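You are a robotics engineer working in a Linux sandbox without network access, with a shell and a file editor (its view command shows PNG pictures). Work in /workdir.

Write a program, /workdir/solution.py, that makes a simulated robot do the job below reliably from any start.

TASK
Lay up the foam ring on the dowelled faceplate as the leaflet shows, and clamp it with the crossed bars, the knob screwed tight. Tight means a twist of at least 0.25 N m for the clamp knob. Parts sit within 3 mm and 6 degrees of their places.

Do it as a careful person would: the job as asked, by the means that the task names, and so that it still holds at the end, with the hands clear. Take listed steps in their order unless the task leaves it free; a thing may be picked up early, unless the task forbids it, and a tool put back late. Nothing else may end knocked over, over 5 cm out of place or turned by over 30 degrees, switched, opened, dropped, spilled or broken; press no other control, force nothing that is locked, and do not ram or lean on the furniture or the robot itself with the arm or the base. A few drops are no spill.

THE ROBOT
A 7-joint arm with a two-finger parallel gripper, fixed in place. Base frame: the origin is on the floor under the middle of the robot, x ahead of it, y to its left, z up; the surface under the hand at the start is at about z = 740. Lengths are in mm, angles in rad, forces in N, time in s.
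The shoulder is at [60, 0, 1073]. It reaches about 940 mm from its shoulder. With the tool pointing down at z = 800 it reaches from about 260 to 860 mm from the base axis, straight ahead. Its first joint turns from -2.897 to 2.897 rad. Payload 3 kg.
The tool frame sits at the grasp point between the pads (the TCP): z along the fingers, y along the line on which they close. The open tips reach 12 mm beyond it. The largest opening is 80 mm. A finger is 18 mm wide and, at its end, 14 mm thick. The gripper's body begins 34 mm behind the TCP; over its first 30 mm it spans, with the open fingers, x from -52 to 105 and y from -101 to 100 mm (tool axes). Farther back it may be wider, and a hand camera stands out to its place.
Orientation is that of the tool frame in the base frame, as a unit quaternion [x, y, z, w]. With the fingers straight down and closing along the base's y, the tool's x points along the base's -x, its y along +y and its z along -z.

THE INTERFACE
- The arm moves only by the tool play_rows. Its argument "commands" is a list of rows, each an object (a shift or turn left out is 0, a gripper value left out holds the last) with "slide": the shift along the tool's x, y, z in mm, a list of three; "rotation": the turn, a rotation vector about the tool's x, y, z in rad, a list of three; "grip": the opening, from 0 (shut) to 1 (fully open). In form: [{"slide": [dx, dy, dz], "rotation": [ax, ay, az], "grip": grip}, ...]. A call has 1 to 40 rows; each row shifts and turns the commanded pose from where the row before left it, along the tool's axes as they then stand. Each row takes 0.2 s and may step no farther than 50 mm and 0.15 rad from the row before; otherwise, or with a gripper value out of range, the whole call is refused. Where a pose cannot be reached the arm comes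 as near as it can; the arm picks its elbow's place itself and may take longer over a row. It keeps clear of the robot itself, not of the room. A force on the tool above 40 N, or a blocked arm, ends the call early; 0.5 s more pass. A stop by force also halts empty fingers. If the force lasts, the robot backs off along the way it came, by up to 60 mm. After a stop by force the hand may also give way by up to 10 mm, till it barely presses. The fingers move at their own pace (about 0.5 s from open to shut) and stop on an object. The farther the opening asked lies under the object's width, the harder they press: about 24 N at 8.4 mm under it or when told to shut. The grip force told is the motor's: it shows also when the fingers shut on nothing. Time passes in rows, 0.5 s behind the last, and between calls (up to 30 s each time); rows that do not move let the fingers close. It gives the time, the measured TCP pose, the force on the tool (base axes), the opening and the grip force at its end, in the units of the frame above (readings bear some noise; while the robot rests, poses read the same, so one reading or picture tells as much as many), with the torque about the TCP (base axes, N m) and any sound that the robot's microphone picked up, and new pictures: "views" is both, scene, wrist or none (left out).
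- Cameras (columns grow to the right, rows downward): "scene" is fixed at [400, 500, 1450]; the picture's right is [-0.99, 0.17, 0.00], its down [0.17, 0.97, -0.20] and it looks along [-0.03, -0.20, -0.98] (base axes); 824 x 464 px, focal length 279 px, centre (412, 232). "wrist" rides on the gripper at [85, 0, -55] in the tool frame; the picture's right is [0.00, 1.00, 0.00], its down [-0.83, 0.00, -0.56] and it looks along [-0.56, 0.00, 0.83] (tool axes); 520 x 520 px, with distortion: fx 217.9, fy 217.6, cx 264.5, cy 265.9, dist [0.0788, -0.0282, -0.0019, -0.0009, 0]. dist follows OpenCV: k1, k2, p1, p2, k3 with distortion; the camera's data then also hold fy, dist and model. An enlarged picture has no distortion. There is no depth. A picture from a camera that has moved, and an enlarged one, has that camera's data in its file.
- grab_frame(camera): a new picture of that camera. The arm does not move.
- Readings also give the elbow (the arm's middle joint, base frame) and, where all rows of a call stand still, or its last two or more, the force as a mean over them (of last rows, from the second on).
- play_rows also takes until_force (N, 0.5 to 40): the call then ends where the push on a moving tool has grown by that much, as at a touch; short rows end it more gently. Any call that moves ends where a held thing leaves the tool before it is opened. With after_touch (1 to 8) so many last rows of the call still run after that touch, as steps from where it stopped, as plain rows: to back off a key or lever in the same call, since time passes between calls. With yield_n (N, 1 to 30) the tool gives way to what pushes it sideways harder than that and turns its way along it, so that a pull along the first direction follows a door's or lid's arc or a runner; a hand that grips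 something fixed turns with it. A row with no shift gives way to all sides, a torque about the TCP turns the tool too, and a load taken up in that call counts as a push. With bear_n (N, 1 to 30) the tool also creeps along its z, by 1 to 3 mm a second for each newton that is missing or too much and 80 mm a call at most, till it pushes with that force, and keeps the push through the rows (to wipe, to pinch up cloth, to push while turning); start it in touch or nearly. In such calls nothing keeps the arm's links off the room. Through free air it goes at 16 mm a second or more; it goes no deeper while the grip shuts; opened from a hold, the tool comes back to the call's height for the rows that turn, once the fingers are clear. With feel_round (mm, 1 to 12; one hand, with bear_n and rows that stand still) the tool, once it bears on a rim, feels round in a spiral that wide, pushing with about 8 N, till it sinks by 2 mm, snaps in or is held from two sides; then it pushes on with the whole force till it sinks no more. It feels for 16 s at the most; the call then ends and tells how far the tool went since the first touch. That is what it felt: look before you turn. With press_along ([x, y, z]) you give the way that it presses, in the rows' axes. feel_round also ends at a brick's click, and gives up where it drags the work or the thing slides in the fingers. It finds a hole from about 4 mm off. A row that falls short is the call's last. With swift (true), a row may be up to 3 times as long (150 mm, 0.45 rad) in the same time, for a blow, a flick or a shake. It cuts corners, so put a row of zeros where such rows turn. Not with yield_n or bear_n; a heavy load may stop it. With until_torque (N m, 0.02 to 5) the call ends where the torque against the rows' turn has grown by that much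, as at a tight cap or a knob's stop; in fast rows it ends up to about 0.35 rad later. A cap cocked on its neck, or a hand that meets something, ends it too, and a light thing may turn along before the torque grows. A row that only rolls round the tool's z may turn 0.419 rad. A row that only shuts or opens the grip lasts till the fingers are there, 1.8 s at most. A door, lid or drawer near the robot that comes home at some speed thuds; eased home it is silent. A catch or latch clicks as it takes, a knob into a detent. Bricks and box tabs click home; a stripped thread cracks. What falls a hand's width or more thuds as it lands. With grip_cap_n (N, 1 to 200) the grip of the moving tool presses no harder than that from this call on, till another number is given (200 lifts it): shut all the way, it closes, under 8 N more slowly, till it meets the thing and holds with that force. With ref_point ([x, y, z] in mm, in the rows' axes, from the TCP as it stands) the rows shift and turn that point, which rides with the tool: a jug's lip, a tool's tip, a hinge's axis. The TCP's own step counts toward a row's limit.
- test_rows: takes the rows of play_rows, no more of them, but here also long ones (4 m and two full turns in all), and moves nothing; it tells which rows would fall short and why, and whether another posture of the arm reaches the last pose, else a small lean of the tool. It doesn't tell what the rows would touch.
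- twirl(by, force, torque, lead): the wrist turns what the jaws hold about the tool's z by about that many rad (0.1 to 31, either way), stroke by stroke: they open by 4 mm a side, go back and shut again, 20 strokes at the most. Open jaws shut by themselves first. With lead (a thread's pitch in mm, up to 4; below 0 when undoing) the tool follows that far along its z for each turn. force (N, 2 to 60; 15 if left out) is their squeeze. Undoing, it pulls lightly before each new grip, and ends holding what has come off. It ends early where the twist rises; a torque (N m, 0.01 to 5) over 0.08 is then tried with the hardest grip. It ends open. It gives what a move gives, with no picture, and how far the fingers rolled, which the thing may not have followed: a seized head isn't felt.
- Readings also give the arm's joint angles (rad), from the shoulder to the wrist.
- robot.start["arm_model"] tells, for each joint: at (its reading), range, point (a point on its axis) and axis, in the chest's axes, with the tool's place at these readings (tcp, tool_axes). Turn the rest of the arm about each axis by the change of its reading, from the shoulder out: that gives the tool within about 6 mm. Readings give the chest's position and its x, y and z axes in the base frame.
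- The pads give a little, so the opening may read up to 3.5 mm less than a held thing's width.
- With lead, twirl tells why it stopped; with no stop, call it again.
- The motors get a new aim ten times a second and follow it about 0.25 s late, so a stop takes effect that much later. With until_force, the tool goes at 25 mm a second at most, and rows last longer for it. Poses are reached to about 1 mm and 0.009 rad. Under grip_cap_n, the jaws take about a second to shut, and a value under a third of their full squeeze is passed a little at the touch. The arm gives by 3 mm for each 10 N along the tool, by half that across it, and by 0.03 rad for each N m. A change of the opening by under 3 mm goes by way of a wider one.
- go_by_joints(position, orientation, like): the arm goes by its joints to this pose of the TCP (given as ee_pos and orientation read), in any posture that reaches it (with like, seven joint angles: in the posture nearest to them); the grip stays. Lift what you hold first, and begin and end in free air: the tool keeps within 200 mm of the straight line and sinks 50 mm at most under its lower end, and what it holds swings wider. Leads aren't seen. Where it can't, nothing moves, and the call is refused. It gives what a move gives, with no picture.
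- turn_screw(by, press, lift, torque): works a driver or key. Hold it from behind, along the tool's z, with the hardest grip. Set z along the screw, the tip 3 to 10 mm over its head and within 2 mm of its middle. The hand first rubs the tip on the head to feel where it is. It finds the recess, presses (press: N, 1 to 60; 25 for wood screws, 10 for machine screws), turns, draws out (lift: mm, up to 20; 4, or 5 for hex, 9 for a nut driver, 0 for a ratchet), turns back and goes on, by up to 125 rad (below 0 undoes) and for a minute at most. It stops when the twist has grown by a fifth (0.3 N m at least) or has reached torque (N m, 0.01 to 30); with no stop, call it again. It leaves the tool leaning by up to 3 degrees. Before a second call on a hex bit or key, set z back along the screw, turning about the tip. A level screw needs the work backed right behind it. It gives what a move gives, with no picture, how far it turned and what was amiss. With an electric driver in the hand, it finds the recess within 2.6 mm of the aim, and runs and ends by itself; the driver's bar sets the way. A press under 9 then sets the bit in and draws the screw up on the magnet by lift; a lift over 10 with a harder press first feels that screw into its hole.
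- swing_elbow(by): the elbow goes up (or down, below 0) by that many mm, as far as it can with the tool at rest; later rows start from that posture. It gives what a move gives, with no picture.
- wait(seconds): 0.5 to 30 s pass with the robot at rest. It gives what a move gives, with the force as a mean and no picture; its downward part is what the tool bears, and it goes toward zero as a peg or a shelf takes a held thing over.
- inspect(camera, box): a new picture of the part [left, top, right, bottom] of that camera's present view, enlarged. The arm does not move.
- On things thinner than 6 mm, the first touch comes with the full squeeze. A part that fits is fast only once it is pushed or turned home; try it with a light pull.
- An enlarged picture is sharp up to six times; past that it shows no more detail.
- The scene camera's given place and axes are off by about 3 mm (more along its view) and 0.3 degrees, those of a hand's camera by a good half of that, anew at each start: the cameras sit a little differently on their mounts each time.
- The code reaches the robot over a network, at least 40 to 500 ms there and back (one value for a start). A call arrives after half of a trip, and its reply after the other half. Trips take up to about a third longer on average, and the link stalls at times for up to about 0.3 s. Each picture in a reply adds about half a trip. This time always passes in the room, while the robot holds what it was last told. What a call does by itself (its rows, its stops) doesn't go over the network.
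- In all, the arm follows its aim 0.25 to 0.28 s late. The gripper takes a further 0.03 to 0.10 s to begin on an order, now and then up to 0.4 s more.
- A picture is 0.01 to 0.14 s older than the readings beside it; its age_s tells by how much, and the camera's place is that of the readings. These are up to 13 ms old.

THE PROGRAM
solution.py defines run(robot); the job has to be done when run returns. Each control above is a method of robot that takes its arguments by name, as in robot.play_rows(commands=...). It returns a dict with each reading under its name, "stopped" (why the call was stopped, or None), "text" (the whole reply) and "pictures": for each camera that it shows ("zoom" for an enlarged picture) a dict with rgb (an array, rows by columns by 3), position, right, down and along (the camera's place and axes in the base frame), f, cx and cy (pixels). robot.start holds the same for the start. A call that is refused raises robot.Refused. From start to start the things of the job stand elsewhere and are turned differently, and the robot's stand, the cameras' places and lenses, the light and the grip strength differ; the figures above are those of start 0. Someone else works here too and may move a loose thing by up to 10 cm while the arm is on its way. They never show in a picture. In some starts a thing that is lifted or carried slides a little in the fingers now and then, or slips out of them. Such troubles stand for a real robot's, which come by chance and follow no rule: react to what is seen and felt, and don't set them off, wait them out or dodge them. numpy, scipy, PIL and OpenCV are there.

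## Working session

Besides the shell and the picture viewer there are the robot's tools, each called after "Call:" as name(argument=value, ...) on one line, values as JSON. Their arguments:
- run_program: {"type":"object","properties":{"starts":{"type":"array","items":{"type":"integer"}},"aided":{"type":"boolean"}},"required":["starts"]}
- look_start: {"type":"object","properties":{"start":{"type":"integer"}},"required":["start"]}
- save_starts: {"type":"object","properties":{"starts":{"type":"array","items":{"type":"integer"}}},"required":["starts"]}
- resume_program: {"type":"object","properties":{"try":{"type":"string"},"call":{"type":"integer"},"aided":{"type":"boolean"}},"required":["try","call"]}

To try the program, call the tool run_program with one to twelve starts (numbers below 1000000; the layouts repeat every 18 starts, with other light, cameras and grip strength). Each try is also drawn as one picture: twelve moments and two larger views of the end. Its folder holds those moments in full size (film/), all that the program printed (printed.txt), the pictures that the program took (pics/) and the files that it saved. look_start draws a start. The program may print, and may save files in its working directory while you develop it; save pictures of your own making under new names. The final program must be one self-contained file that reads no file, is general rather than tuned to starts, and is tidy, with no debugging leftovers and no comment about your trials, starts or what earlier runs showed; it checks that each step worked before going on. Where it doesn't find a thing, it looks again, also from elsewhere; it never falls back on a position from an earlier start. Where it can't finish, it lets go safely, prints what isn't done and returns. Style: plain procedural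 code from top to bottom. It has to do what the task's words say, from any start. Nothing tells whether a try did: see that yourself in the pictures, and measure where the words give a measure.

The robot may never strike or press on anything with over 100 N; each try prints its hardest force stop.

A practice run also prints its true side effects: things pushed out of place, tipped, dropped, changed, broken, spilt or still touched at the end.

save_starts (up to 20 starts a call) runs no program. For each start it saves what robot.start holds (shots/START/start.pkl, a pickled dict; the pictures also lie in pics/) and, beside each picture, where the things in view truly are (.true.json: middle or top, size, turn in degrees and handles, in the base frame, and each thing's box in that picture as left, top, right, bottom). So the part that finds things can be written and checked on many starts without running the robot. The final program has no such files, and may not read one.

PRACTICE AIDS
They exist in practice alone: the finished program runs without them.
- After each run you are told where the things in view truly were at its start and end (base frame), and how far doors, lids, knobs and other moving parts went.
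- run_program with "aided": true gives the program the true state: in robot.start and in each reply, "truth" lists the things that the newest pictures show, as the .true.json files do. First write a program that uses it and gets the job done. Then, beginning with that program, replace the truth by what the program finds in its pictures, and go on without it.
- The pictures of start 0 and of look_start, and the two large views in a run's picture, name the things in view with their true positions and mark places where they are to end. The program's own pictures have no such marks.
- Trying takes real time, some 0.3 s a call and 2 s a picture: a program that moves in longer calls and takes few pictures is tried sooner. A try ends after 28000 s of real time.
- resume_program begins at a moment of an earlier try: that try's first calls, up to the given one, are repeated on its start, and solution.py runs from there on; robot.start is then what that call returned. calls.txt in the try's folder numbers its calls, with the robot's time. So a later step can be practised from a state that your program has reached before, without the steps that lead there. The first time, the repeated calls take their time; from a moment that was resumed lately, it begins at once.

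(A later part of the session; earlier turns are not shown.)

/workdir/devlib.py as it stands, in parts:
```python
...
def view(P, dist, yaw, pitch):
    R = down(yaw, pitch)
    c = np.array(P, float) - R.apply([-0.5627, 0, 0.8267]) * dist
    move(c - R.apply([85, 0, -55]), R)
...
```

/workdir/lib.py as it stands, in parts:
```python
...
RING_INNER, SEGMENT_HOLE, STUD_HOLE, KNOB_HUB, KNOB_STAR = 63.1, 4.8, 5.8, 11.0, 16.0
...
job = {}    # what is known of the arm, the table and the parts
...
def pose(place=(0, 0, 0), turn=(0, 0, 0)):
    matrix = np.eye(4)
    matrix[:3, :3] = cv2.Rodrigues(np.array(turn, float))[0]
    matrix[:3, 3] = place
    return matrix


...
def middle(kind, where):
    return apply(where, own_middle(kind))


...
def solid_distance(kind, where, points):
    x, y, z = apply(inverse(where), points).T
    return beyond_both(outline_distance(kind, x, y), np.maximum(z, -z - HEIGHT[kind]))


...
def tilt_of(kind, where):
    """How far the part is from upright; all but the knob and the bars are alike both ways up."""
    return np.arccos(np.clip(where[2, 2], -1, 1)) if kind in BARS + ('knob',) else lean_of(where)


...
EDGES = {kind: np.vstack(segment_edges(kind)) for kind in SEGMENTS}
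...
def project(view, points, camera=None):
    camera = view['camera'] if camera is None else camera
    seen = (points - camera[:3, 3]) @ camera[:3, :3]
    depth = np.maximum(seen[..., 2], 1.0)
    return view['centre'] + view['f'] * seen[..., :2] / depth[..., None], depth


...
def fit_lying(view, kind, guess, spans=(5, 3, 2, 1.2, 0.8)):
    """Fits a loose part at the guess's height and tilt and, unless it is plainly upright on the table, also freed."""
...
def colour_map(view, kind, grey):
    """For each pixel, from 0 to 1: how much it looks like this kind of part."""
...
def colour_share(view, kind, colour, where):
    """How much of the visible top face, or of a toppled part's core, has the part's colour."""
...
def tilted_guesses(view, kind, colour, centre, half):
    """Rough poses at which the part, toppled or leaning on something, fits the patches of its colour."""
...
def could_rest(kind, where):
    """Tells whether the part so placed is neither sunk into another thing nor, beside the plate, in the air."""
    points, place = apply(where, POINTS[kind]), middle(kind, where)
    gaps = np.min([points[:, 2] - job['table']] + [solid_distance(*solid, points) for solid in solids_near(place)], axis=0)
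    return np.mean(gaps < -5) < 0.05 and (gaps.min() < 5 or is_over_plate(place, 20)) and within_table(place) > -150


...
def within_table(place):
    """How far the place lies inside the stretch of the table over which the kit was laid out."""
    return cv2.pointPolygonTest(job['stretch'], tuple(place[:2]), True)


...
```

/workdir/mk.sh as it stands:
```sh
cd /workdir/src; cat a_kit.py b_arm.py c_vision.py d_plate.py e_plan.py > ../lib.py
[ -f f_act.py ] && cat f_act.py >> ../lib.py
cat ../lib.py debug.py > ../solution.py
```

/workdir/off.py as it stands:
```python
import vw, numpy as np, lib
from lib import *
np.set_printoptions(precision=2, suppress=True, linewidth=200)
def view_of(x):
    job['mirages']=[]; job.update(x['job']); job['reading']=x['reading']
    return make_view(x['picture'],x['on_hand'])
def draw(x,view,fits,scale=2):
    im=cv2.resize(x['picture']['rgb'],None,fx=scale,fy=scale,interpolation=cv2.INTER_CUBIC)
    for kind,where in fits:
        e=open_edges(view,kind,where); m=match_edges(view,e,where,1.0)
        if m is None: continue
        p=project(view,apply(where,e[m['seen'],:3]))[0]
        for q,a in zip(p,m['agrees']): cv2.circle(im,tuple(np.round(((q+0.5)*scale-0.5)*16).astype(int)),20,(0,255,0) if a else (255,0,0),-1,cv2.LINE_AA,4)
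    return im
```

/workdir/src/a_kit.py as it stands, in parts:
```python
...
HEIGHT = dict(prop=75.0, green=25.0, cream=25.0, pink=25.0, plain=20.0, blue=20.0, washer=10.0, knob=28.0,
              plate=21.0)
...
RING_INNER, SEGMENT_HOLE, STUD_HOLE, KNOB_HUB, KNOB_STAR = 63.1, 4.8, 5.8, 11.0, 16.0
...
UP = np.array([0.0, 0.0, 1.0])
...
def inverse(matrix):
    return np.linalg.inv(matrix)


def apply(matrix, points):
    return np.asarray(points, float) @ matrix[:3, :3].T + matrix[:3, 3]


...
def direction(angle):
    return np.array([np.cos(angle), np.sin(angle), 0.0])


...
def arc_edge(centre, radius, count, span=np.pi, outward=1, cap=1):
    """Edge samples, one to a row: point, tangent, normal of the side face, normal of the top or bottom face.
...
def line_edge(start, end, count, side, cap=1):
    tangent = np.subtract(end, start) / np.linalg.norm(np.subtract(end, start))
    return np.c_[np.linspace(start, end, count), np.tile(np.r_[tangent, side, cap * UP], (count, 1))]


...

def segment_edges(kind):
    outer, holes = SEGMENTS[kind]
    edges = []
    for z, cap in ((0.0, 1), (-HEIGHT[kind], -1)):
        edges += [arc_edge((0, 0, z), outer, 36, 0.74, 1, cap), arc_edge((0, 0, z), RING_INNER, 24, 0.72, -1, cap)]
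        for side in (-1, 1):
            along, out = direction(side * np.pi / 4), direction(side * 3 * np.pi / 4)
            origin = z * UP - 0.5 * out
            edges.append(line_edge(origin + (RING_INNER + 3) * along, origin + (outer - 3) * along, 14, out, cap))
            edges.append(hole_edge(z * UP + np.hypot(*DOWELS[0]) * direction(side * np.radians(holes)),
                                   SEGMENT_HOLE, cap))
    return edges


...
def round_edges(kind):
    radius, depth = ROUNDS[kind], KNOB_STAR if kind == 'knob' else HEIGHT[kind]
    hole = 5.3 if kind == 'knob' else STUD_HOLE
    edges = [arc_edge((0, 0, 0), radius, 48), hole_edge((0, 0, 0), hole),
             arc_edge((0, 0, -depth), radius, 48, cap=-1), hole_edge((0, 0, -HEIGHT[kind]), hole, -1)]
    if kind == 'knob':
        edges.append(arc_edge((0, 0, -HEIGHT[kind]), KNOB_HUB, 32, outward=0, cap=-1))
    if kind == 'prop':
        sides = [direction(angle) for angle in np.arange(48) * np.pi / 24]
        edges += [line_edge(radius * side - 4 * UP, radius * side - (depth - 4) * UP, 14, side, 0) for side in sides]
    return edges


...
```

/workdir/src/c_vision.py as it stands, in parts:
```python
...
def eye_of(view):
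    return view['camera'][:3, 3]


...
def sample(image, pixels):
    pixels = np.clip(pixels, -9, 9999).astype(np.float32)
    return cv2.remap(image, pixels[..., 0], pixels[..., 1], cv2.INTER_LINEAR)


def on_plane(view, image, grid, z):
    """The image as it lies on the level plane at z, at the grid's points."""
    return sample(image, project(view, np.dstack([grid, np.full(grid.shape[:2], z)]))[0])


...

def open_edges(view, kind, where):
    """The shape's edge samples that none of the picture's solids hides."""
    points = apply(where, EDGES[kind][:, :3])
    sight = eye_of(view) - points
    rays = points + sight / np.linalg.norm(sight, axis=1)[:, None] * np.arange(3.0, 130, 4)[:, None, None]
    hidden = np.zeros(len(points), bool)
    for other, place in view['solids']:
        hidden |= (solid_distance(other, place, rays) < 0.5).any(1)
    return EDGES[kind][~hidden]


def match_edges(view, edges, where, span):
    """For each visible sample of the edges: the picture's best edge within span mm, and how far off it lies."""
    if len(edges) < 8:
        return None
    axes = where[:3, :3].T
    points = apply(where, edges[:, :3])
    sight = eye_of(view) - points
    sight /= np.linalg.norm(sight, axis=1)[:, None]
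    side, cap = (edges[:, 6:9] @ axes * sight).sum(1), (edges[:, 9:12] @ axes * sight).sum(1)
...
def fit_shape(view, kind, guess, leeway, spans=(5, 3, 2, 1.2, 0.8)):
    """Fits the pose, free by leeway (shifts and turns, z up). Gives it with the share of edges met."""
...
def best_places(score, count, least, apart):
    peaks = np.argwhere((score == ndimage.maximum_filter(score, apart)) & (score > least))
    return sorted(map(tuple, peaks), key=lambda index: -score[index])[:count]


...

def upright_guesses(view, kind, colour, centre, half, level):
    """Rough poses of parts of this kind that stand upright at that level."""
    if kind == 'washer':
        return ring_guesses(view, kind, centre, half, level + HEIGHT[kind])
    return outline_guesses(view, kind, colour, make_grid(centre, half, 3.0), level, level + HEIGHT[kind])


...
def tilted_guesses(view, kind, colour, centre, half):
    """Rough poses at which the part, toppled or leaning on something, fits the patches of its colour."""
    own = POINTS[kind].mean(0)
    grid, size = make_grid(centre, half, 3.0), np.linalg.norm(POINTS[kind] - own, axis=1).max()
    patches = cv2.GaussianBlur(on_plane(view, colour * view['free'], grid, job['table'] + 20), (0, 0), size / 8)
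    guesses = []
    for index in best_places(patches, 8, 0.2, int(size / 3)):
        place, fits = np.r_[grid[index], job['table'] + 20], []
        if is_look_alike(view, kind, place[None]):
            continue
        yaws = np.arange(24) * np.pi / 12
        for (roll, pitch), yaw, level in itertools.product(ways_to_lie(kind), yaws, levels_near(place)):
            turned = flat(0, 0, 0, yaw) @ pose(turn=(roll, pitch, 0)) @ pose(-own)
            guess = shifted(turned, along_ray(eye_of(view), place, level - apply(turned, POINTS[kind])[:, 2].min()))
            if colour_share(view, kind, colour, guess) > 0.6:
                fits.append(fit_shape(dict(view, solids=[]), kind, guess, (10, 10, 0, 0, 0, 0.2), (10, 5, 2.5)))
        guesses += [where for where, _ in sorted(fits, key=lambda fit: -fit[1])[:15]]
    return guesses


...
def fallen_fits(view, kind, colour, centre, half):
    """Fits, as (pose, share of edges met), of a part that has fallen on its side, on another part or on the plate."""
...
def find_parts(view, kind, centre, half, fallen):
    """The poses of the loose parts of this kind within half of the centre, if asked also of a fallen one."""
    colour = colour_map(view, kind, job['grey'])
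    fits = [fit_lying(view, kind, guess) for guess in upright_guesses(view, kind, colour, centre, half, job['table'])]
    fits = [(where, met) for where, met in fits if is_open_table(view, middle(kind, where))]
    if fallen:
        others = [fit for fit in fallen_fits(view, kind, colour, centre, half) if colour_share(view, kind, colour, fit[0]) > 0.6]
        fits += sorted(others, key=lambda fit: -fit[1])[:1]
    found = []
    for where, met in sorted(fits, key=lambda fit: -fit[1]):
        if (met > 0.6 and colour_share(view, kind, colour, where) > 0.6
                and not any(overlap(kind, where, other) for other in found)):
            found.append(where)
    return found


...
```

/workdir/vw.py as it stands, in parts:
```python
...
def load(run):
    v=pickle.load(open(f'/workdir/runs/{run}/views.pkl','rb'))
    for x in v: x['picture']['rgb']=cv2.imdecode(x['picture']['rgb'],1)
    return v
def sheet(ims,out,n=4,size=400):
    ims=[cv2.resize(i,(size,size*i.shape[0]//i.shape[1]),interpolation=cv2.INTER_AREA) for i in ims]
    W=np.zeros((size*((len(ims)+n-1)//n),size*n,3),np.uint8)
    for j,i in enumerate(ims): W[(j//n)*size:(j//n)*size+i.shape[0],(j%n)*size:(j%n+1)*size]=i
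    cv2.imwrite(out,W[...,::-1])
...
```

```bash
cd /workdir; cat vw.py show.py; python3 vw.py 029_start10 3 420 6 7 8 9 10 11 12 13 15
```

```text
import pickle,sys,cv2,numpy as np
def load(run):
    v=pickle.load(open(f'/workdir/runs/{run}/views.pkl','rb'))
    for x in v: x['picture']['rgb']=cv2.imdecode(x['picture']['rgb'],1)
    return v
def sheet(ims,out,n=4,size=400):
    ims=[cv2.resize(i,(size,size*i.shape[0]//i.shape[1]),interpolation=cv2.INTER_AREA) for i in ims]
    W=np.zeros((size*((len(ims)+n-1)//n),size*n,3),np.uint8)
    for j,i in enumerate(ims): W[(j//n)*size:(j//n)*size+i.shape[0],(j%n)*size:(j%n+1)*size]=i
    cv2.imwrite(out,W[...,::-1])
if __name__=='__main__':
    v=load(sys.argv[1]); idx=[int(a) for a in sys.argv[4:]] or range(len(v))
    ims=[]
    for i in idx:
        im=v[i]['picture']['rgb'].copy(); cv2.putText(im,str(i),(5,30),0,1,(255,0,0),2); ims.append(im)
    sheet(ims,'/workdir/pics/v.png',int(sys.argv[2]),int(sys.argv[3]))
import sys
from off import *
V=vw.load(sys.argv[1]); ims=[]
for i in map(int,sys.argv[4:]):
    x=V[i]; v=view_of(x); v['solids']=[]
    im=draw(x,v,[(f[0],f[2]) for f in x['fits'] if f[0]!='plate']); cv2.putText(im,str(i),(5,50),0,2,(255,0,0),3); ims.append(im)
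vw.sheet(ims,'/workdir/pics/v.png',int(sys.argv[2]),int(sys.argv[3]))
```

View /workdir/pics/v.png

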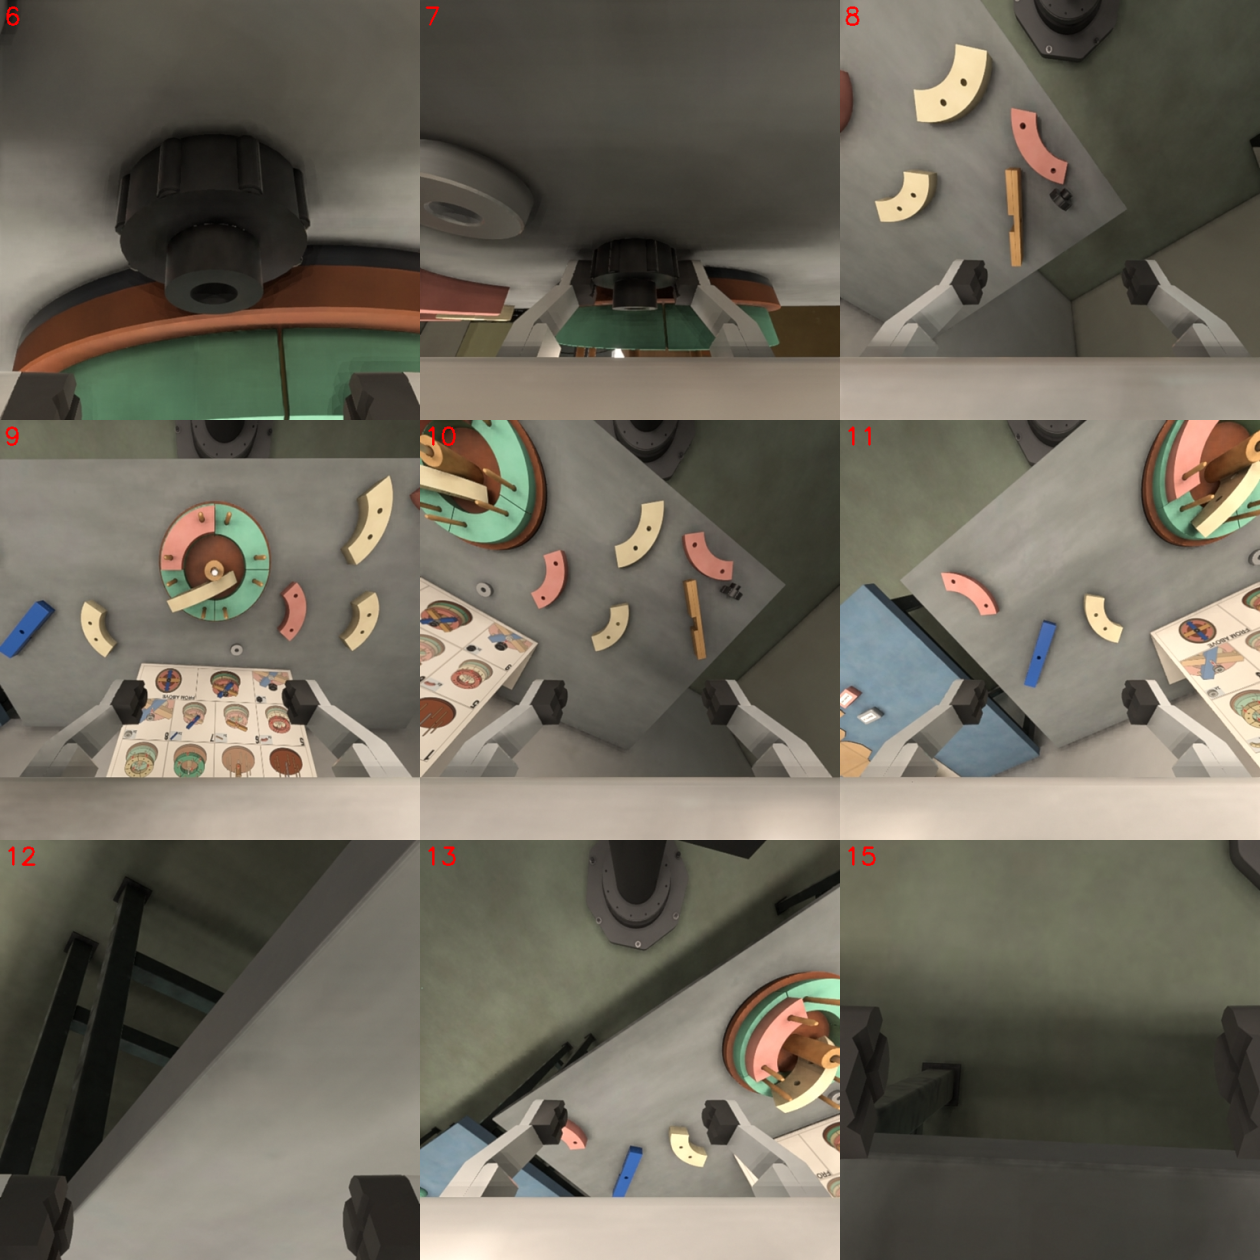

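```bash
cd /workdir; cat t5.py off.py; cat > t9.py <<'EOF'
import sys,time
from off import *
import lib
from lib import *
V=vw.load('029_start10')
for i in (8,10):
    x=V[i]; v=view_of(x)
    job['parts']=[]
    colour=colour_map(v,'knob',job['grey'])
    c=np.array([0,680,740.])
    t=time.time()
    G=tilted_guesses(v,'knob',colour,c,200)
    print(i,len(G),time.time()-t, 'within',within_table(c))
    F=[fit_lying(v,'knob',g) for g in G]
    for w,m in sorted(F,key=lambda f:-f[1])[:8]:
        print(middle('knob',w).round(1),round(tilt_of('knob',w),2),round(m,2),could_rest('knob',w),round(colour_share(v,'knob',colour,w),2))
    p=project(v,np.array([[0,680,760.]]))[0][0].astype(int); print(p)
    im=x['picture']['rgb']; 
    cv2.imwrite(f'pics/k{i}.png',np.hstack([im[...,::-1],np.dstack([(colour*255).astype(np.uint8)]*3)]))
EOF
python3 t9.py
```

```text
from off import *
import time,sys
ims=[]
for a in sys.argv[1:]:
    run,kind,idx=a.split(':'); V=vw.load(run)
    for i in map(int,idx.split(',')):
        x=V[i]; v=view_of(x); t=time.time()
        job['parts']=[p for p in job['parts'] if p['kind']!=kind or (kind in SEGMENTS and lean_of(p['pose'])<0.01 and above_table(kind,p['pose'])<1)]
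        job['mirages']=[]
        c=along_ray(eye_of(v),apply(v['camera'],(0,-10,100)),760)
        F=find_parts(v,kind,c,280,True)
        print(run,i,round(time.time()-t,1),[(apply(w,POINTS[kind].mean(0)),round(float(tilt_of(kind,w)),2),round(float(edges_met(dict(v,solids=solids_near(middle(kind,w))),kind,w)),2)) for w in F])
        ims.append(draw(x,v,[(kind,w) for w in F]))
vw.sheet(ims,'pics/v.png',3,520)
import vw, numpy as np, lib
from lib import *
np.set_printoptions(precision=2, suppress=True, linewidth=200)
def view_of(x):
    job['mirages']=[]; job.update(x['job']); job['reading']=x['reading']
    return make_view(x['picture'],x['on_hand'])
def draw(x,view,fits,scale=2):
    im=cv2.resize(x['picture']['rgb'],None,fx=scale,fy=scale,interpolation=cv2.INTER_CUBIC)
    for kind,where in fits:
        e=open_edges(view,kind,where); m=match_edges(view,e,where,1.0)
        if m is None: continue
        p=project(view,apply(where,e[m['seen'],:3]))[0]
        for q,a in zip(p,m['agrees']): cv2.circle(im,tuple(np.round(((q+0.5)*scale-0.5)*16).astype(int)),20,(0,255,0) if a else (255,0,0),-1,cv2.LINE_AA,4)
    return im
8 120 3.610344409942627 within 62.40064273052648
[-19.7 692.8 762.6] 1.57 0.65 True 0.95
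[-19.6 692.8 762.6] 1.57 0.65 True 0.95
[-19.7 692.8 762.6] 1.57 0.64 True 0.95
[-19.6 692.8 762.6] 1.57 0.64 True 0.95
[-23.8 672.8 768.1] 0.97 0.58 True 0.8
[-37.7 683.4 768. ] 0.8 0.57 True 0.83
[-23.  684.5 768. ] 0.8 0.53 True 0.84
[-125.9  890.9  768. ] 0.8 0.5 False 1.0
[257 240]
10 120 1.3479819297790527 within 62.40064273052648
[-193.3  611.1  768. ] 0.8 0.0 True 1.0
[-193.6  613.3  768. ] 0.8 0.0 True 1.0
[-194.4  615.3  768. ] 0.8 0.0 True 1.0
[-195.8  617.   768. ] 0.8 0.0 True 1.0
[-197.5  618.4  768. ] 0.8 0.0 True 1.0
[-199.6  619.2  768. ] 0.8 0.0 True 1.0
[-201.8  619.5  768. ] 0.8 0.0 True 1.0
[-203.9  619.2  768. ] 0.8 0.0 True 1.0
[370 212]
```

```bash
cd /workdir; python3 - <<'EOF'
import cv2,numpy as np
a=cv2.imread('pics/k8.png');b=cv2.imread('pics/k10.png')
z=cv2.resize(a[205:285,258:338],(520,520),interpolation=cv2.INTER_CUBIC); z=np.clip(z.astype(float)*2,0,255).astype(np.uint8)
z2=cv2.resize(b[172:252,345:425],(520,520),interpolation=cv2.INTER_CUBIC); z2=np.clip(z2.astype(float)*2,0,255).astype(np.uint8)
cv2.imwrite('pics/v.png',np.vstack([np.hstack([a,z]),np.hstack([b,z2])]))
EOF
```

```text
(no output)
```

View /workdir/pics/v.png

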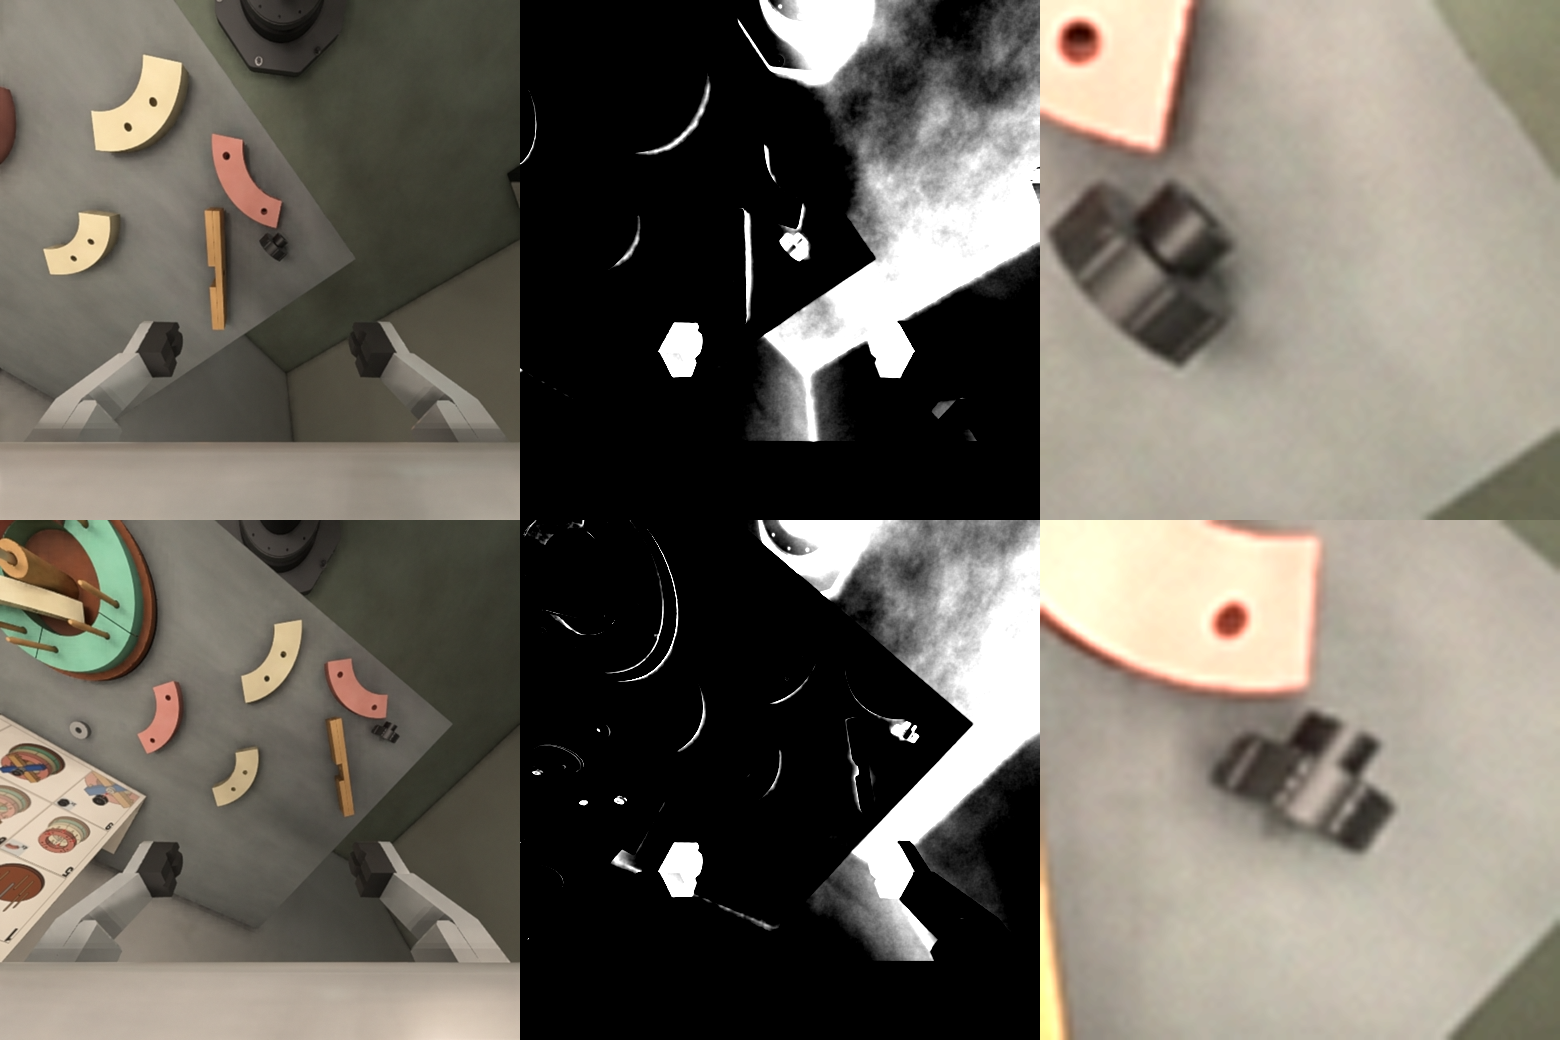

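```bash
cd /workdir; cp -r src src_bak4; python3 - <<'EOF'
import re
def sub(f,a,b):
    s=open(f).read(); assert s.count(a)==1,(f,a,s.count(a)); open(f,'w').write(s.replace(a,b))
sub('src/a_kit.py','''    if kind == 'knob':
        edges.append(arc_edge((0, 0, -HEIGHT[kind]), KNOB_HUB, 32, outward=0, cap=-1))
    if kind == 'prop':
        sides = [direction(angle) for angle in np.arange(48) * np.pi / 24]
        edges += [line_edge(radius * side - 4 * UP, radius * side - (depth - 4) * UP, 14, side, 0) for side in sides]
    return edges
''','''    if kind == 'knob':
        edges.append(arc_edge((0, 0, -HEIGHT[kind]), KNOB_HUB, 32, outward=0, cap=-1))
        edges += side_edges(radius - 0.5, 3, depth - 3, 6) + side_edges(KNOB_HUB, depth + 3, HEIGHT[kind] - 2, 5)
    if kind == 'prop':
        edges += side_edges(radius, 4, depth - 4, 14)
    return edges
''')
sub('src/a_kit.py','''def segment_edges(kind):''','''def side_edges(radius, top, bottom, count):
    sides = [direction(angle) for angle in np.arange(48) * np.pi / 24]
    return [line_edge(radius * side - top * UP, radius * side - bottom * UP, count, side, 0) for side in sides]


def segment_edges(kind):''')
EOF
grep -n "facing = " src/c_vision.py
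```

```text
93:    facing = np.where(edges[:, 11] == 0, np.abs(side) < 0.066, np.maximum(side, cap) > 0.1)
```

```bash
cd /workdir; python3 - <<'EOF'
def sub(f,a,b):
    s=open(f).read(); assert s.count(a)==1,(f,a,s.count(a)); open(f,'w').write(s.replace(a,b))
sub('src/c_vision.py','''    """The shape's edge samples that none of the picture's solids hides."""''','''    """The shape's edge samples that none of the picture's solids hides, nor the knob's star its hub."""''')
sub('src/c_vision.py','''        hidden |= (solid_distance(other, place, rays) < 0.5).any(1)
''','''        hidden |= (solid_distance(other, place, rays) < 0.5).any(1)
    if kind == 'knob':
        in_star = solid_distance(kind, raised_along(where, HEIGHT[kind] - KNOB_STAR), rays) < 0
        hidden |= in_star.any(1) & (EDGES[kind][:, 2] < -KNOB_STAR)
'''.replace("raised_along(where, HEIGHT[kind] - KNOB_STAR)","where @ pose((HEIGHT[kind] - KNOB_STAR) * UP)"))
sub('src/c_vision.py','''    patches = cv2.GaussianBlur(on_plane(view, colour * view['free'], grid, job['table'] + 20), (0, 0), size / 8)
''','''    filled = on_plane(view, colour * view['free'], grid, job['table'] + 20)
    patches = cv2.GaussianBlur(filled, (0, 0), size / 8) - cv2.GaussianBlur(filled, (0, 0), size / 2)
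''')
sub('src/c_vision.py','''best_places(patches, 8, 0.2, int(size / 3))''','''best_places(patches, 8, 0.15, int(size / 3))''')
sub('src/c_vision.py','''def upright_guesses(''','''def stands_out(view, kind, colour, where):
    """Tells whether the part's colour fills it and ends with it, unlike that of the floor beyond the table."""
    round_it = arc_edge(middle(kind, where), 55, 40)[:, :3]
    spills = kind == 'knob' and sample(colour * view['free'], project(view, round_it)[0][None]).mean() > 0.15
    return colour_share(view, kind, colour, where) > 0.6 and not spills


def upright_guesses(''')
sub('src/c_vision.py','''        others = [fit for fit in fallen_fits(view, kind, colour, centre, half) if colour_share(view, kind, colour, fit[0]) > 0.6]
''','''        others = [fit for fit in fallen_fits(view, kind, colour, centre, half) if stands_out(view, kind, colour, fit[0])]
''')
EOF
cp lib.py lib_old.py; sh mk.sh
cat > t10.py <<'EOF'
import sys,glob,os
from off import *
import lib_old
for run in sys.argv[1:]:
    V=vw.load(run)
    for i,x in enumerate(V):
        F=[f for f in x['fits'] if f[0]=='knob' and f[1] is not None]
        if not F or x['by'] not in('look_closely','first_hold','bring_onto_pins','seen_on_seat'): continue
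        f=max(F,key=lambda f:f[3]); v=view_of(x); lib_old.job.update(job)
        if x['by'] in('first_hold','bring_onto_pins'): v['solids']=[]
        lee=(2,2,1,.02,.02,.03)
        a=lib_old.fit_shape(v,'knob',f[2],lee,(2,1.2,.8,.6)); b=fit_shape(v,'knob',f[2],lee,(2,1.2,.8,.6))
        print(run,i,x['by'],'old %.2f new %.2f'%(a[1],b[1]),b[0][:3,3]-a[0][:3,3],round(tilt_of('knob',f[2]),2))
EOF
python3 t10.py 024_start0 024_start3 024_start13 024_start14 024_start5 028_start10 028_start12 028_start4 029_start10 2>&1 | head -70; ls runs | tail -32
```

```text
Traceback (most recent call last):
  File "/workdir/t10.py", line 5, in <module>
    V=vw.load(run)
  File "/workdir/vw.py", line 3, in load
    v=pickle.load(open(f'/workdir/runs/{run}/views.pkl','rb'))
                  ~~~~^^^^^^^^^^^^^^^^^^^^^^^^^^^^^^^^^^^^^^^
FileNotFoundError: [Errno 2] No such file or directory: '/workdir/runs/024_start0/views.pkl'
020_start1
021_start1
021_start2
021_start3
021_start5
021_start6
021_start7
022_start7
023_start1
023_start7
024_start2
024_start5
024_start6
024_start7
024_start8
024_start9
025_start10
025_start11
025_start12
025_start9
026_start13
026_start15
026_start16
026_start9
027_start11
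027_start13
027_start16
028_start10
028_start12
028_start17
028_start4
029_start10
```

```bash
cd /workdir; python3 t10.py 024_start2 024_start5 024_start6 024_start7 024_start8 028_start10 028_start12 028_start4 029_start10 2>&1 | head -90; python3 t5.py 029_start10:knob:4,8,10,11,13,19,29,30,33
```

```text
024_start2 67 look_closely old 0.95 new 0.89 [ 0.01 -0.08 -0.1 ] 0.0
024_start2 68 bring_onto_pins old 0.98 new 0.98 [0. 0. 0.] 0.01
024_start2 69 seen_on_seat old 0.85 new 0.83 [ 0.   0.  -0.1] 0.01
024_start5 60 look_closely old 0.96 new 0.95 [0.18 0.02 0.15] 0.0
024_start5 61 bring_onto_pins old 0.96 new 0.96 [0. 0. 0.] 0.01
024_start5 65 look_closely old 0.92 new 0.90 [ 0.21 -0.04  0.27] 0.0
024_start5 66 bring_onto_pins old 0.95 new 0.95 [0. 0. 0.] 0.02
024_start5 67 bring_onto_pins old 0.97 new 0.97 [0. 0. 0.] 0.01
024_start5 68 seen_on_seat old 0.88 new 0.71 [-0.1   0.17 -0.28] 0.02
024_start6 70 look_closely old 0.97 new 0.93 [-0.57  0.87  1.08] 0.0
024_start6 71 bring_onto_pins old 0.97 new 0.97 [0. 0. 0.] 0.02
024_start6 75 look_closely old 0.87 new 0.89 [-0.25  0.53  0.58] 0.0
024_start6 76 bring_onto_pins old 0.92 new 0.92 [0. 0. 0.] 0.02
024_start6 77 seen_on_seat old 0.76 new 0.74 [ 0.16 -0.06 -0.31] 0.01
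024_start7 76 look_closely old 0.94 new 0.87 [ 0.72 -1.51  1.85] 0.0
024_start7 77 bring_onto_pins old 0.91 new 0.91 [0. 0. 0.] 0.01
024_start7 78 seen_on_seat old 0.82 new 0.75 [-0.02 -0.11  0.09] 0.02
024_start8 74 look_closely old 0.85 new 0.85 [ 0.06  0.07 -0.09] 0.0
024_start8 75 bring_onto_pins old 0.94 new 0.94 [0. 0. 0.] 0.03
024_start8 79 look_closely old 0.84 new 0.83 [ 0.09  0.04 -0.13] 0.0
024_start8 80 bring_onto_pins old 0.98 new 0.98 [0. 0. 0.] 0.02
024_start8 81 bring_onto_pins old 0.95 new 0.95 [0. 0. 0.] 0.0
024_start8 82 bring_onto_pins old 0.98 new 0.98 [0. 0. 0.] 0.01
024_start8 83 bring_onto_pins old 0.97 new 0.97 [0. 0. 0.] 0.01
024_start8 84 bring_onto_pins old 0.98 new 0.98 [0. 0. 0.] 0.01
024_start8 85 seen_on_seat old 0.78 new 0.77 [ 0.31 -0.15  0.54] 0.02
028_start10 114 look_closely old 0.91 new 0.89 [-0.59 -1.3   1.72] 0.0
028_start10 115 first_hold old 0.89 new 0.89 [0. 0. 0.] 0.04
028_start10 120 look_closely old 0.71 new 0.65 [-0.32 -0.57  0.76] 0.0
028_start10 121 first_hold old 0.39 new 0.39 [0. 0. 0.] 0.0
028_start10 122 bring_onto_pins old 0.46 new 0.46 [0. 0. 0.] 0.04
028_start10 126 look_closely old 0.67 new 0.73 [ 0.02  0.04 -0.09] 0.0
028_start10 128 look_closely old 0.97 new 0.91 [-0.27 -0.09  0.27] 3.14
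028_start10 130 look_closely old 0.67 new 0.75 [ 0.18  0.06 -0.27] 0.0
028_start10 132 look_closely old 0.89 new 0.92 [-0.18 -0.22  0.57] 3.08
028_start10 134 look_closely old 0.62 new 0.64 [ 0.1   0.65 -0.36] 0.0
028_start10 136 look_closely old 0.91 new 0.93 [-0.31 -0.21  0.43] 3.13
028_start10 138 look_closely old 0.62 new 0.67 [ 0.27  0.3  -0.64] 0.0
028_start10 139 first_hold old 0.30 new 0.30 [0. 0. 0.] 0.0
028_start10 140 bring_onto_pins old 0.42 new 0.42 [0. 0. 0.] 0.03
028_start10 144 look_closely old 0.60 new 0.61 [ 0.04  0.09 -0.21] 0.0
028_start10 146 look_closely old 0.74 new 0.76 [ 0.22 -0.21 -0.01] 3.03
028_start10 148 look_closely old 0.71 new 0.72 [ 0.17  0.16 -0.35] 0.0
028_start10 149 first_hold old 0.40 new 0.40 [0. 0. 0.] 0.0
028_start10 154 look_closely old 0.57 new 0.57 [ 0.22  0.53 -0.86] 0.0
028_start10 156 look_closely old 0.71 new 0.76 [ 0.49 -0.27 -0.84] 3.04
028_start10 158 look_closely old 0.66 new 0.69 [-0.17 -0.08  0.21] 0.0
028_start10 160 look_closely old 0.84 new 0.79 [-0.12 -0.35  0.38] 3.14
028_start10 162 look_closely old 0.67 new 0.73 [ 0.16  0.22 -0.41] 0.0
028_start10 164 look_closely old 0.93 new 0.90 [-0.21 -0.02  0.25] 3.13
028_start10 166 look_closely old 0.60 new 0.67 [ 0.73  0.38 -0.94] 0.0
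028_start10 168 look_closely old 0.92 new 0.91 [ 0.07  0.01 -0.16] 3.06
028_start10 170 look_closely old 0.64 new 0.73 [ 0.2   0.08 -0.15] 0.0
028_start10 171 first_hold old 0.30 new 0.30 [0. 0. 0.] 0.0
028_start10 172 bring_onto_pins old 0.41 new 0.41 [0. 0. 0.] 0.03
028_start12 108 look_closely old 0.95 new 0.88 [-0.9  -0.88  1.38] 0.0
028_start12 109 first_hold old 0.91 new 0.91 [0. 0. 0.] 0.0
028_start12 115 look_closely old 0.85 new 0.84 [-0.17 -0.15  0.22] 3.14
028_start12 117 look_closely old 0.44 new 0.41 [ 0.06 -0.22  0.16] 0.0
028_start12 119 look_closely old 0.88 new 0.84 [-0.14 -0.28  0.34] 3.13
028_start12 121 look_closely old 0.42 new 0.36 [ 0.4   0.18 -0.53] 0.0
028_start12 123 look_closely old 0.87 new 0.87 [-0.1  -0.25  0.29] 3.14
028_start12 125 look_closely old 0.49 new 0.52 [ 0.14 -0.01 -0.01] 0.0
028_start12 127 look_closely old 0.87 new 0.83 [-0.02 -0.17  0.2 ] 3.14
028_start12 129 look_closely old 0.42 new 0.31 [-1.3  -0.69  1.25] 0.0
028_start12 131 look_closely old 0.85 new 0.91 [-0.04 -0.38  0.41] 3.14
028_start12 134 look_closely old 0.87 new 0.87 [-0.07 -0.28  0.34] 3.13
028_start12 136 look_closely old 0.44 new 0.56 [-0.09 -0.25  0.3 ] 0.0
028_start12 138 look_closely old 0.68 new 0.72 [-0.42  0.3   0.71] 3.04
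028_start12 140 look_closely old 0.61 new 0.71 [-0.27 -0.61 -0.89] 0.0
028_start12 142 look_closely old 0.77 new 0.80 [-0.7   0.84  0.38] 3.14
028_start4 108 look_closely old 0.94 new 0.95 [ 0.28 -0.48  0.61] 0.0
028_start4 109 first_hold old 0.93 new 0.93 [0. 0. 0.] 0.0
028_start4 114 look_closely old 0.74 new 0.72 [ 0.19  0.03 -0.24] 0.0
028_start4 115 first_hold old 0.30 new 0.30 [0. 0. 0.] 0.0
028_start4 116 bring_onto_pins old 0.21 new 0.21 [0. 0. 0.] 0.02
028_start4 120 look_closely old 0.95 new 0.89 [-0.23  0.13  0.28] 3.14
028_start4 122 look_closely old 0.65 new 0.70 [-0.5  -0.02  0.6 ] 3.06
028_start4 124 look_closely old 0.97 new 0.97 [-0.43  0.09  0.42] 3.13
028_start4 126 look_closely old 0.61 new 0.66 [ 1.29 -0.54 -1.78] 0.0
028_start4 127 look_closely old 0.60 new 0.67 [ 0.25 -0.04 -0.31] 0.0
028_start4 129 look_closely old 0.93 new 0.93 [-0.57  0.13  0.56] 3.13
028_start4 131 look_closely old 0.61 new 0.68 [ 1.04  0.2  -1.2 ] 0.0
028_start4 132 first_hold old 0.47 new 0.47 [0. 0. 0.] 0.0
028_start4 133 bring_onto_pins old 0.35 new 0.35 [0. 0. 0.] 0.02
028_start4 137 look_closely old 0.96 new 0.92 [-0.18  0.06  0.21] 3.14
028_start4 139 look_closely old 0.64 new 0.66 [ 0.5   0.26 -0.59] 0.0
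028_start4 140 first_hold old 0.50 new 0.50 [0. 0. 0.] 0.0
028_start4 141 bring_onto_pins old 0.34 new 0.34 [0. 0. 0.] 0.02
028_start4 145 look_closely old 0.94 new 0.94 [-0.29  0.09  0.29] 3.13
029_start10 4 17.4 [(array([521.16, 481.97, 754.78]), 0.0, 0.74)]
029_start10 8 25.1 [(array([-27.47, 681.33, 762.63]), 1.57, 0.71)]
029_start10 10 19.9 [(array([ 64.34, 945.14, 758.38]), 0.8, 0.69)]
029_start10 11 10.5 []
029_start10 13 26.2 []
029_start10 19 11.3 [(array([1036.98,   45.05,  758.72]), 1.33, 0.69)]
029_start10 29 0.7 []
029_start10 30 20.7 []
029_start10 33 15.9 []
```

```bash
cd /workdir; python3 - <<'EOF'
def sub(f,a,b):
    s=open(f).read(); assert s.count(a)==1,(f,a,s.count(a)); open(f,'w').write(s.replace(a,b))
s=open('src/c_vision.py').read()
a=s.index('def open_edges'); b=s.index('def match_edges')
s=s[:a]+'''def open_edges(view, kind, where):
    """The shape's edge samples that none of the picture's solids hides. The knob's sides count only from the side."""
    edges, eye = EDGES[kind], apply(inverse(where), eye_of(view))
    if kind == 'knob' and abs(eye[2]) > 0.45 * np.linalg.norm(eye):
        edges = edges[edges[:, 11] != 0]
    points = apply(where, edges[:, :3])
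    sight = eye_of(view) - points
    rays = points + sight / np.linalg.norm(sight, axis=1)[:, None] * np.arange(3.0, 130, 4)[:, None, None]
    hidden = np.zeros(len(points), bool)
    for other, place in view['solids']:
        hidden |= (solid_distance(other, place, rays) < 0.5).any(1)
    return edges[~hidden]


'''+s[b:]
open('src/c_vision.py','w').write(s)
EOF
sh mk.sh; python3 t5.py 029_start10:knob:4,8,10,11,13,19,29,30,33
```

```text
029_start10 4 7.0 [(array([521.48, 487.76, 754.47]), 3.14, 0.86)]
029_start10 8 12.1 [(array([-27.47, 681.33, 762.63]), 1.57, 0.71)]
029_start10 10 10.4 [(array([ 67.79, 938.81, 758.17]), 2.34, 0.67)]
029_start10 11 5.9 []
029_start10 13 17.3 []
029_start10 19 7.1 []
029_start10 29 0.6 []
029_start10 30 13.9 []
029_start10 33 11.8 []
```

View /workdir/pics/v.png

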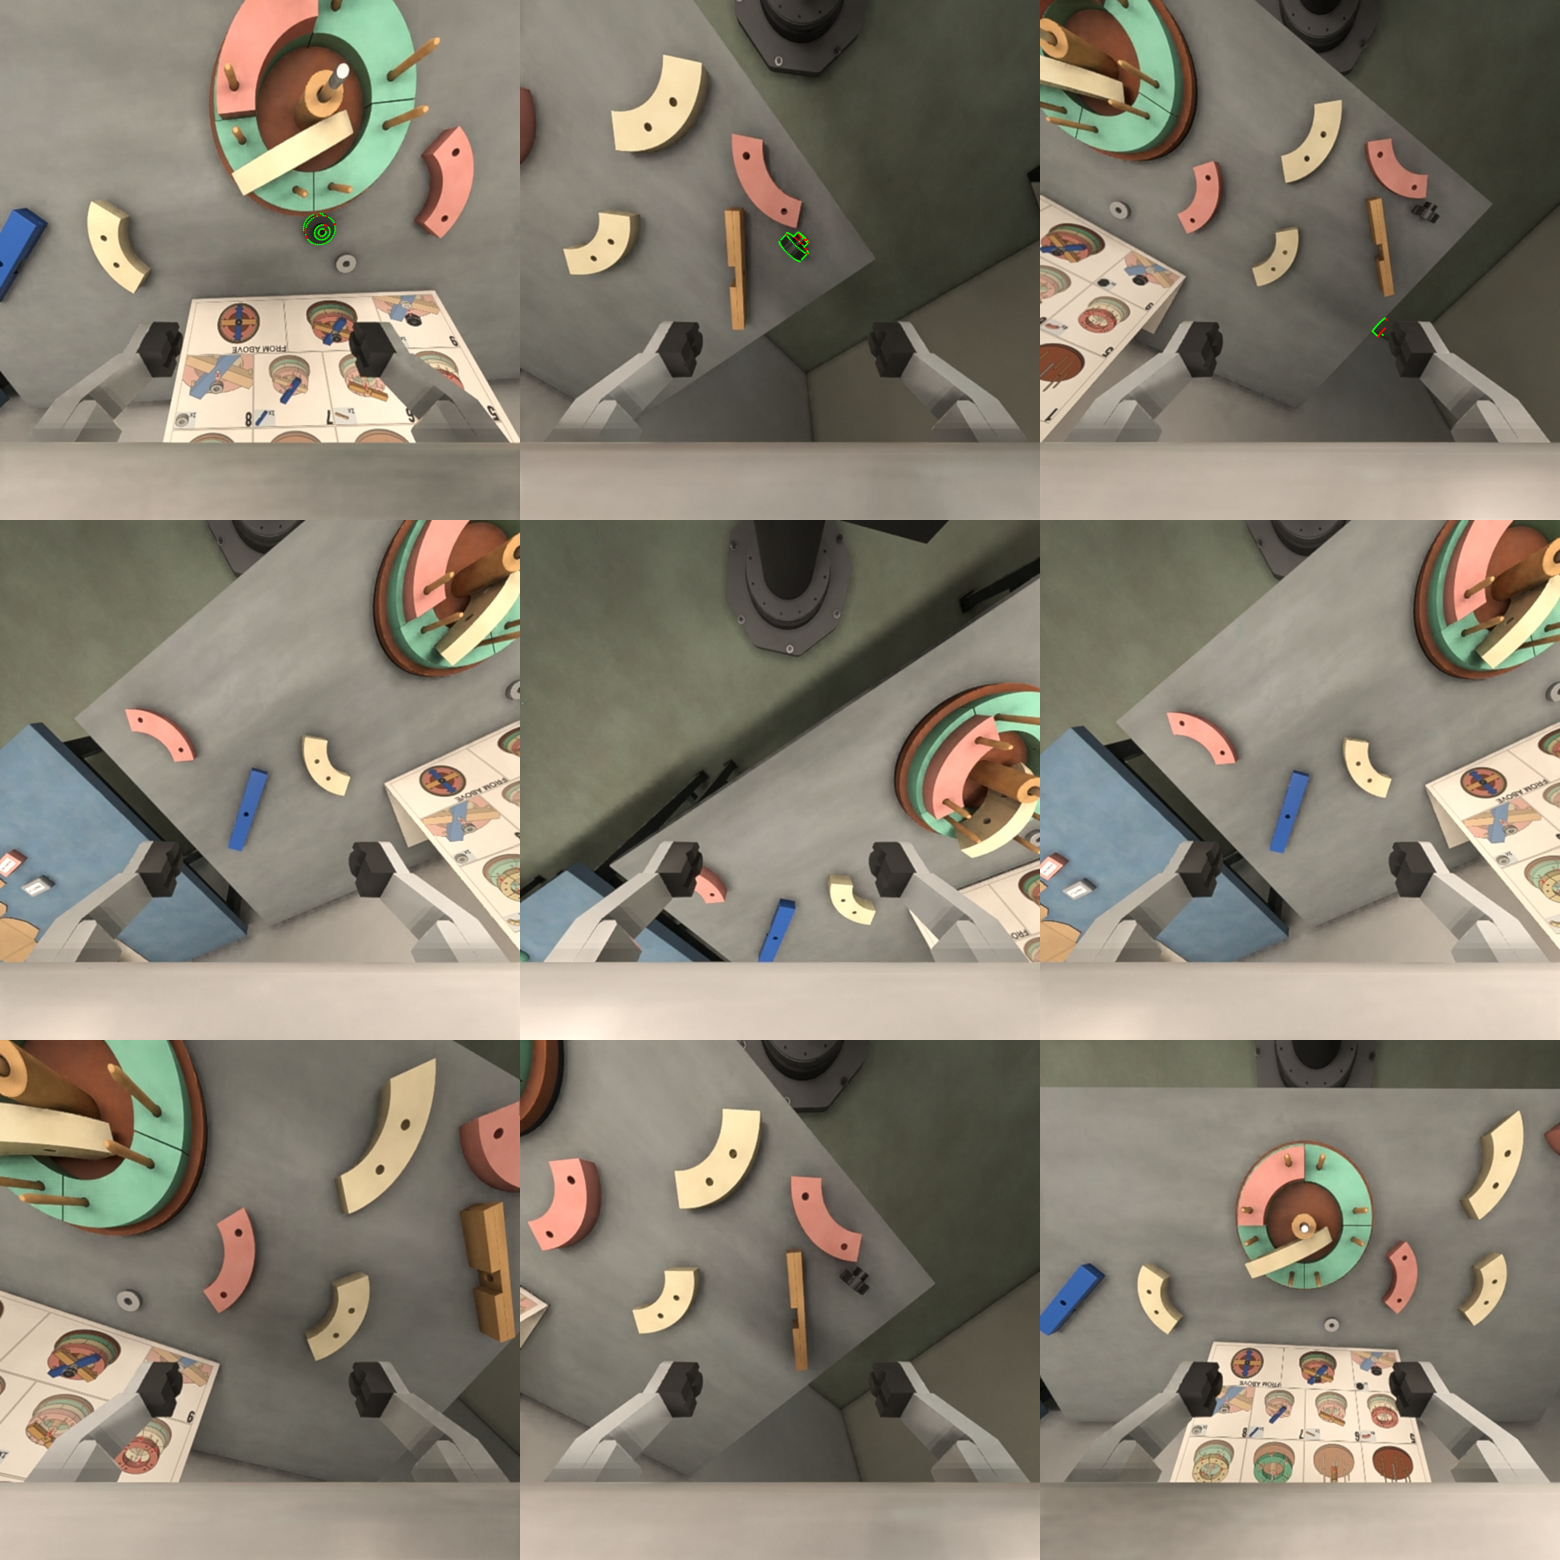

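```bash
cd /workdir; cat > t9.py <<'EOF'
import sys,time
from off import *
V=vw.load('029_start10'); ims=[]
for i in (8,10,30):
    x=V[i]; v=view_of(x)
    job['parts']=[]
    colour=colour_map(v,'knob',job['grey'])
    c=np.array([-25,680,740.])
    t=time.time()
    G=tilted_guesses(v,'knob',colour,c,50)
    print(i,len(G),time.time()-t)
    F=sorted([fit_lying(v,'knob',g) for g in G],key=lambda f:-f[1])
    for w,m in F[:5]:
        print(middle('knob',w).round(1),round(tilt_of('knob',w),2),round(m,2),could_rest('knob',w),round(colour_share(v,'knob',colour,w),2))
    p=project(v,np.array([[-25,680,760.]]))[0][0].astype(int)
    x['picture']['rgb']=np.clip(x['picture']['rgb']*2.,0,255).astype(np.uint8)
    im=draw(x,v,[('knob',F[0][0])] if F else [],8); ims.append(im[8*p[1]-220:8*p[1]+220,8*p[0]-220:8*p[0]+220])
vw.sheet(ims,'pics/v.png',3,440)
EOF
python3 t9.py
```

```text
8 15 0.9954793453216553
[-19.3 692.5 762.6] 1.57 0.71 True 0.95
[-19.3 692.5 762.6] 1.57 0.7 True 0.95
[-19.3 692.5 762.6] 1.57 0.7 True 0.95
[-19.3 692.5 762.6] 1.57 0.7 True 0.95
[-23.2 683.  772. ] 0.69 0.61 True 0.82
10 15 0.6823453903198242
[ -7.2 685.  762.6] 1.57 0.52 True 0.72
[ -7.2 684.9 762.6] 1.57 0.52 True 0.71
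[-16.5 671.8 762.6] 1.57 0.49 True 0.61
[ -7.5 685.3 762.6] 1.57 0.48 True 0.72
[ -5.8 680.8 768. ] 0.8 0.47 True 0.65
30 15 0.9694631099700928
[-11.6 687.2 762.6] 1.57 0.64 True 0.78
[-26.  662.8 762.6] 1.57 0.55 True 0.73
[ -4.6 681.5 762.6] 1.57 0.5 True 0.75
[ -8.1 676.4 763. ] 1.52 0.5 True 0.73
[-12.5 676.2 768. ] 0.8 0.48 True 0.7
```

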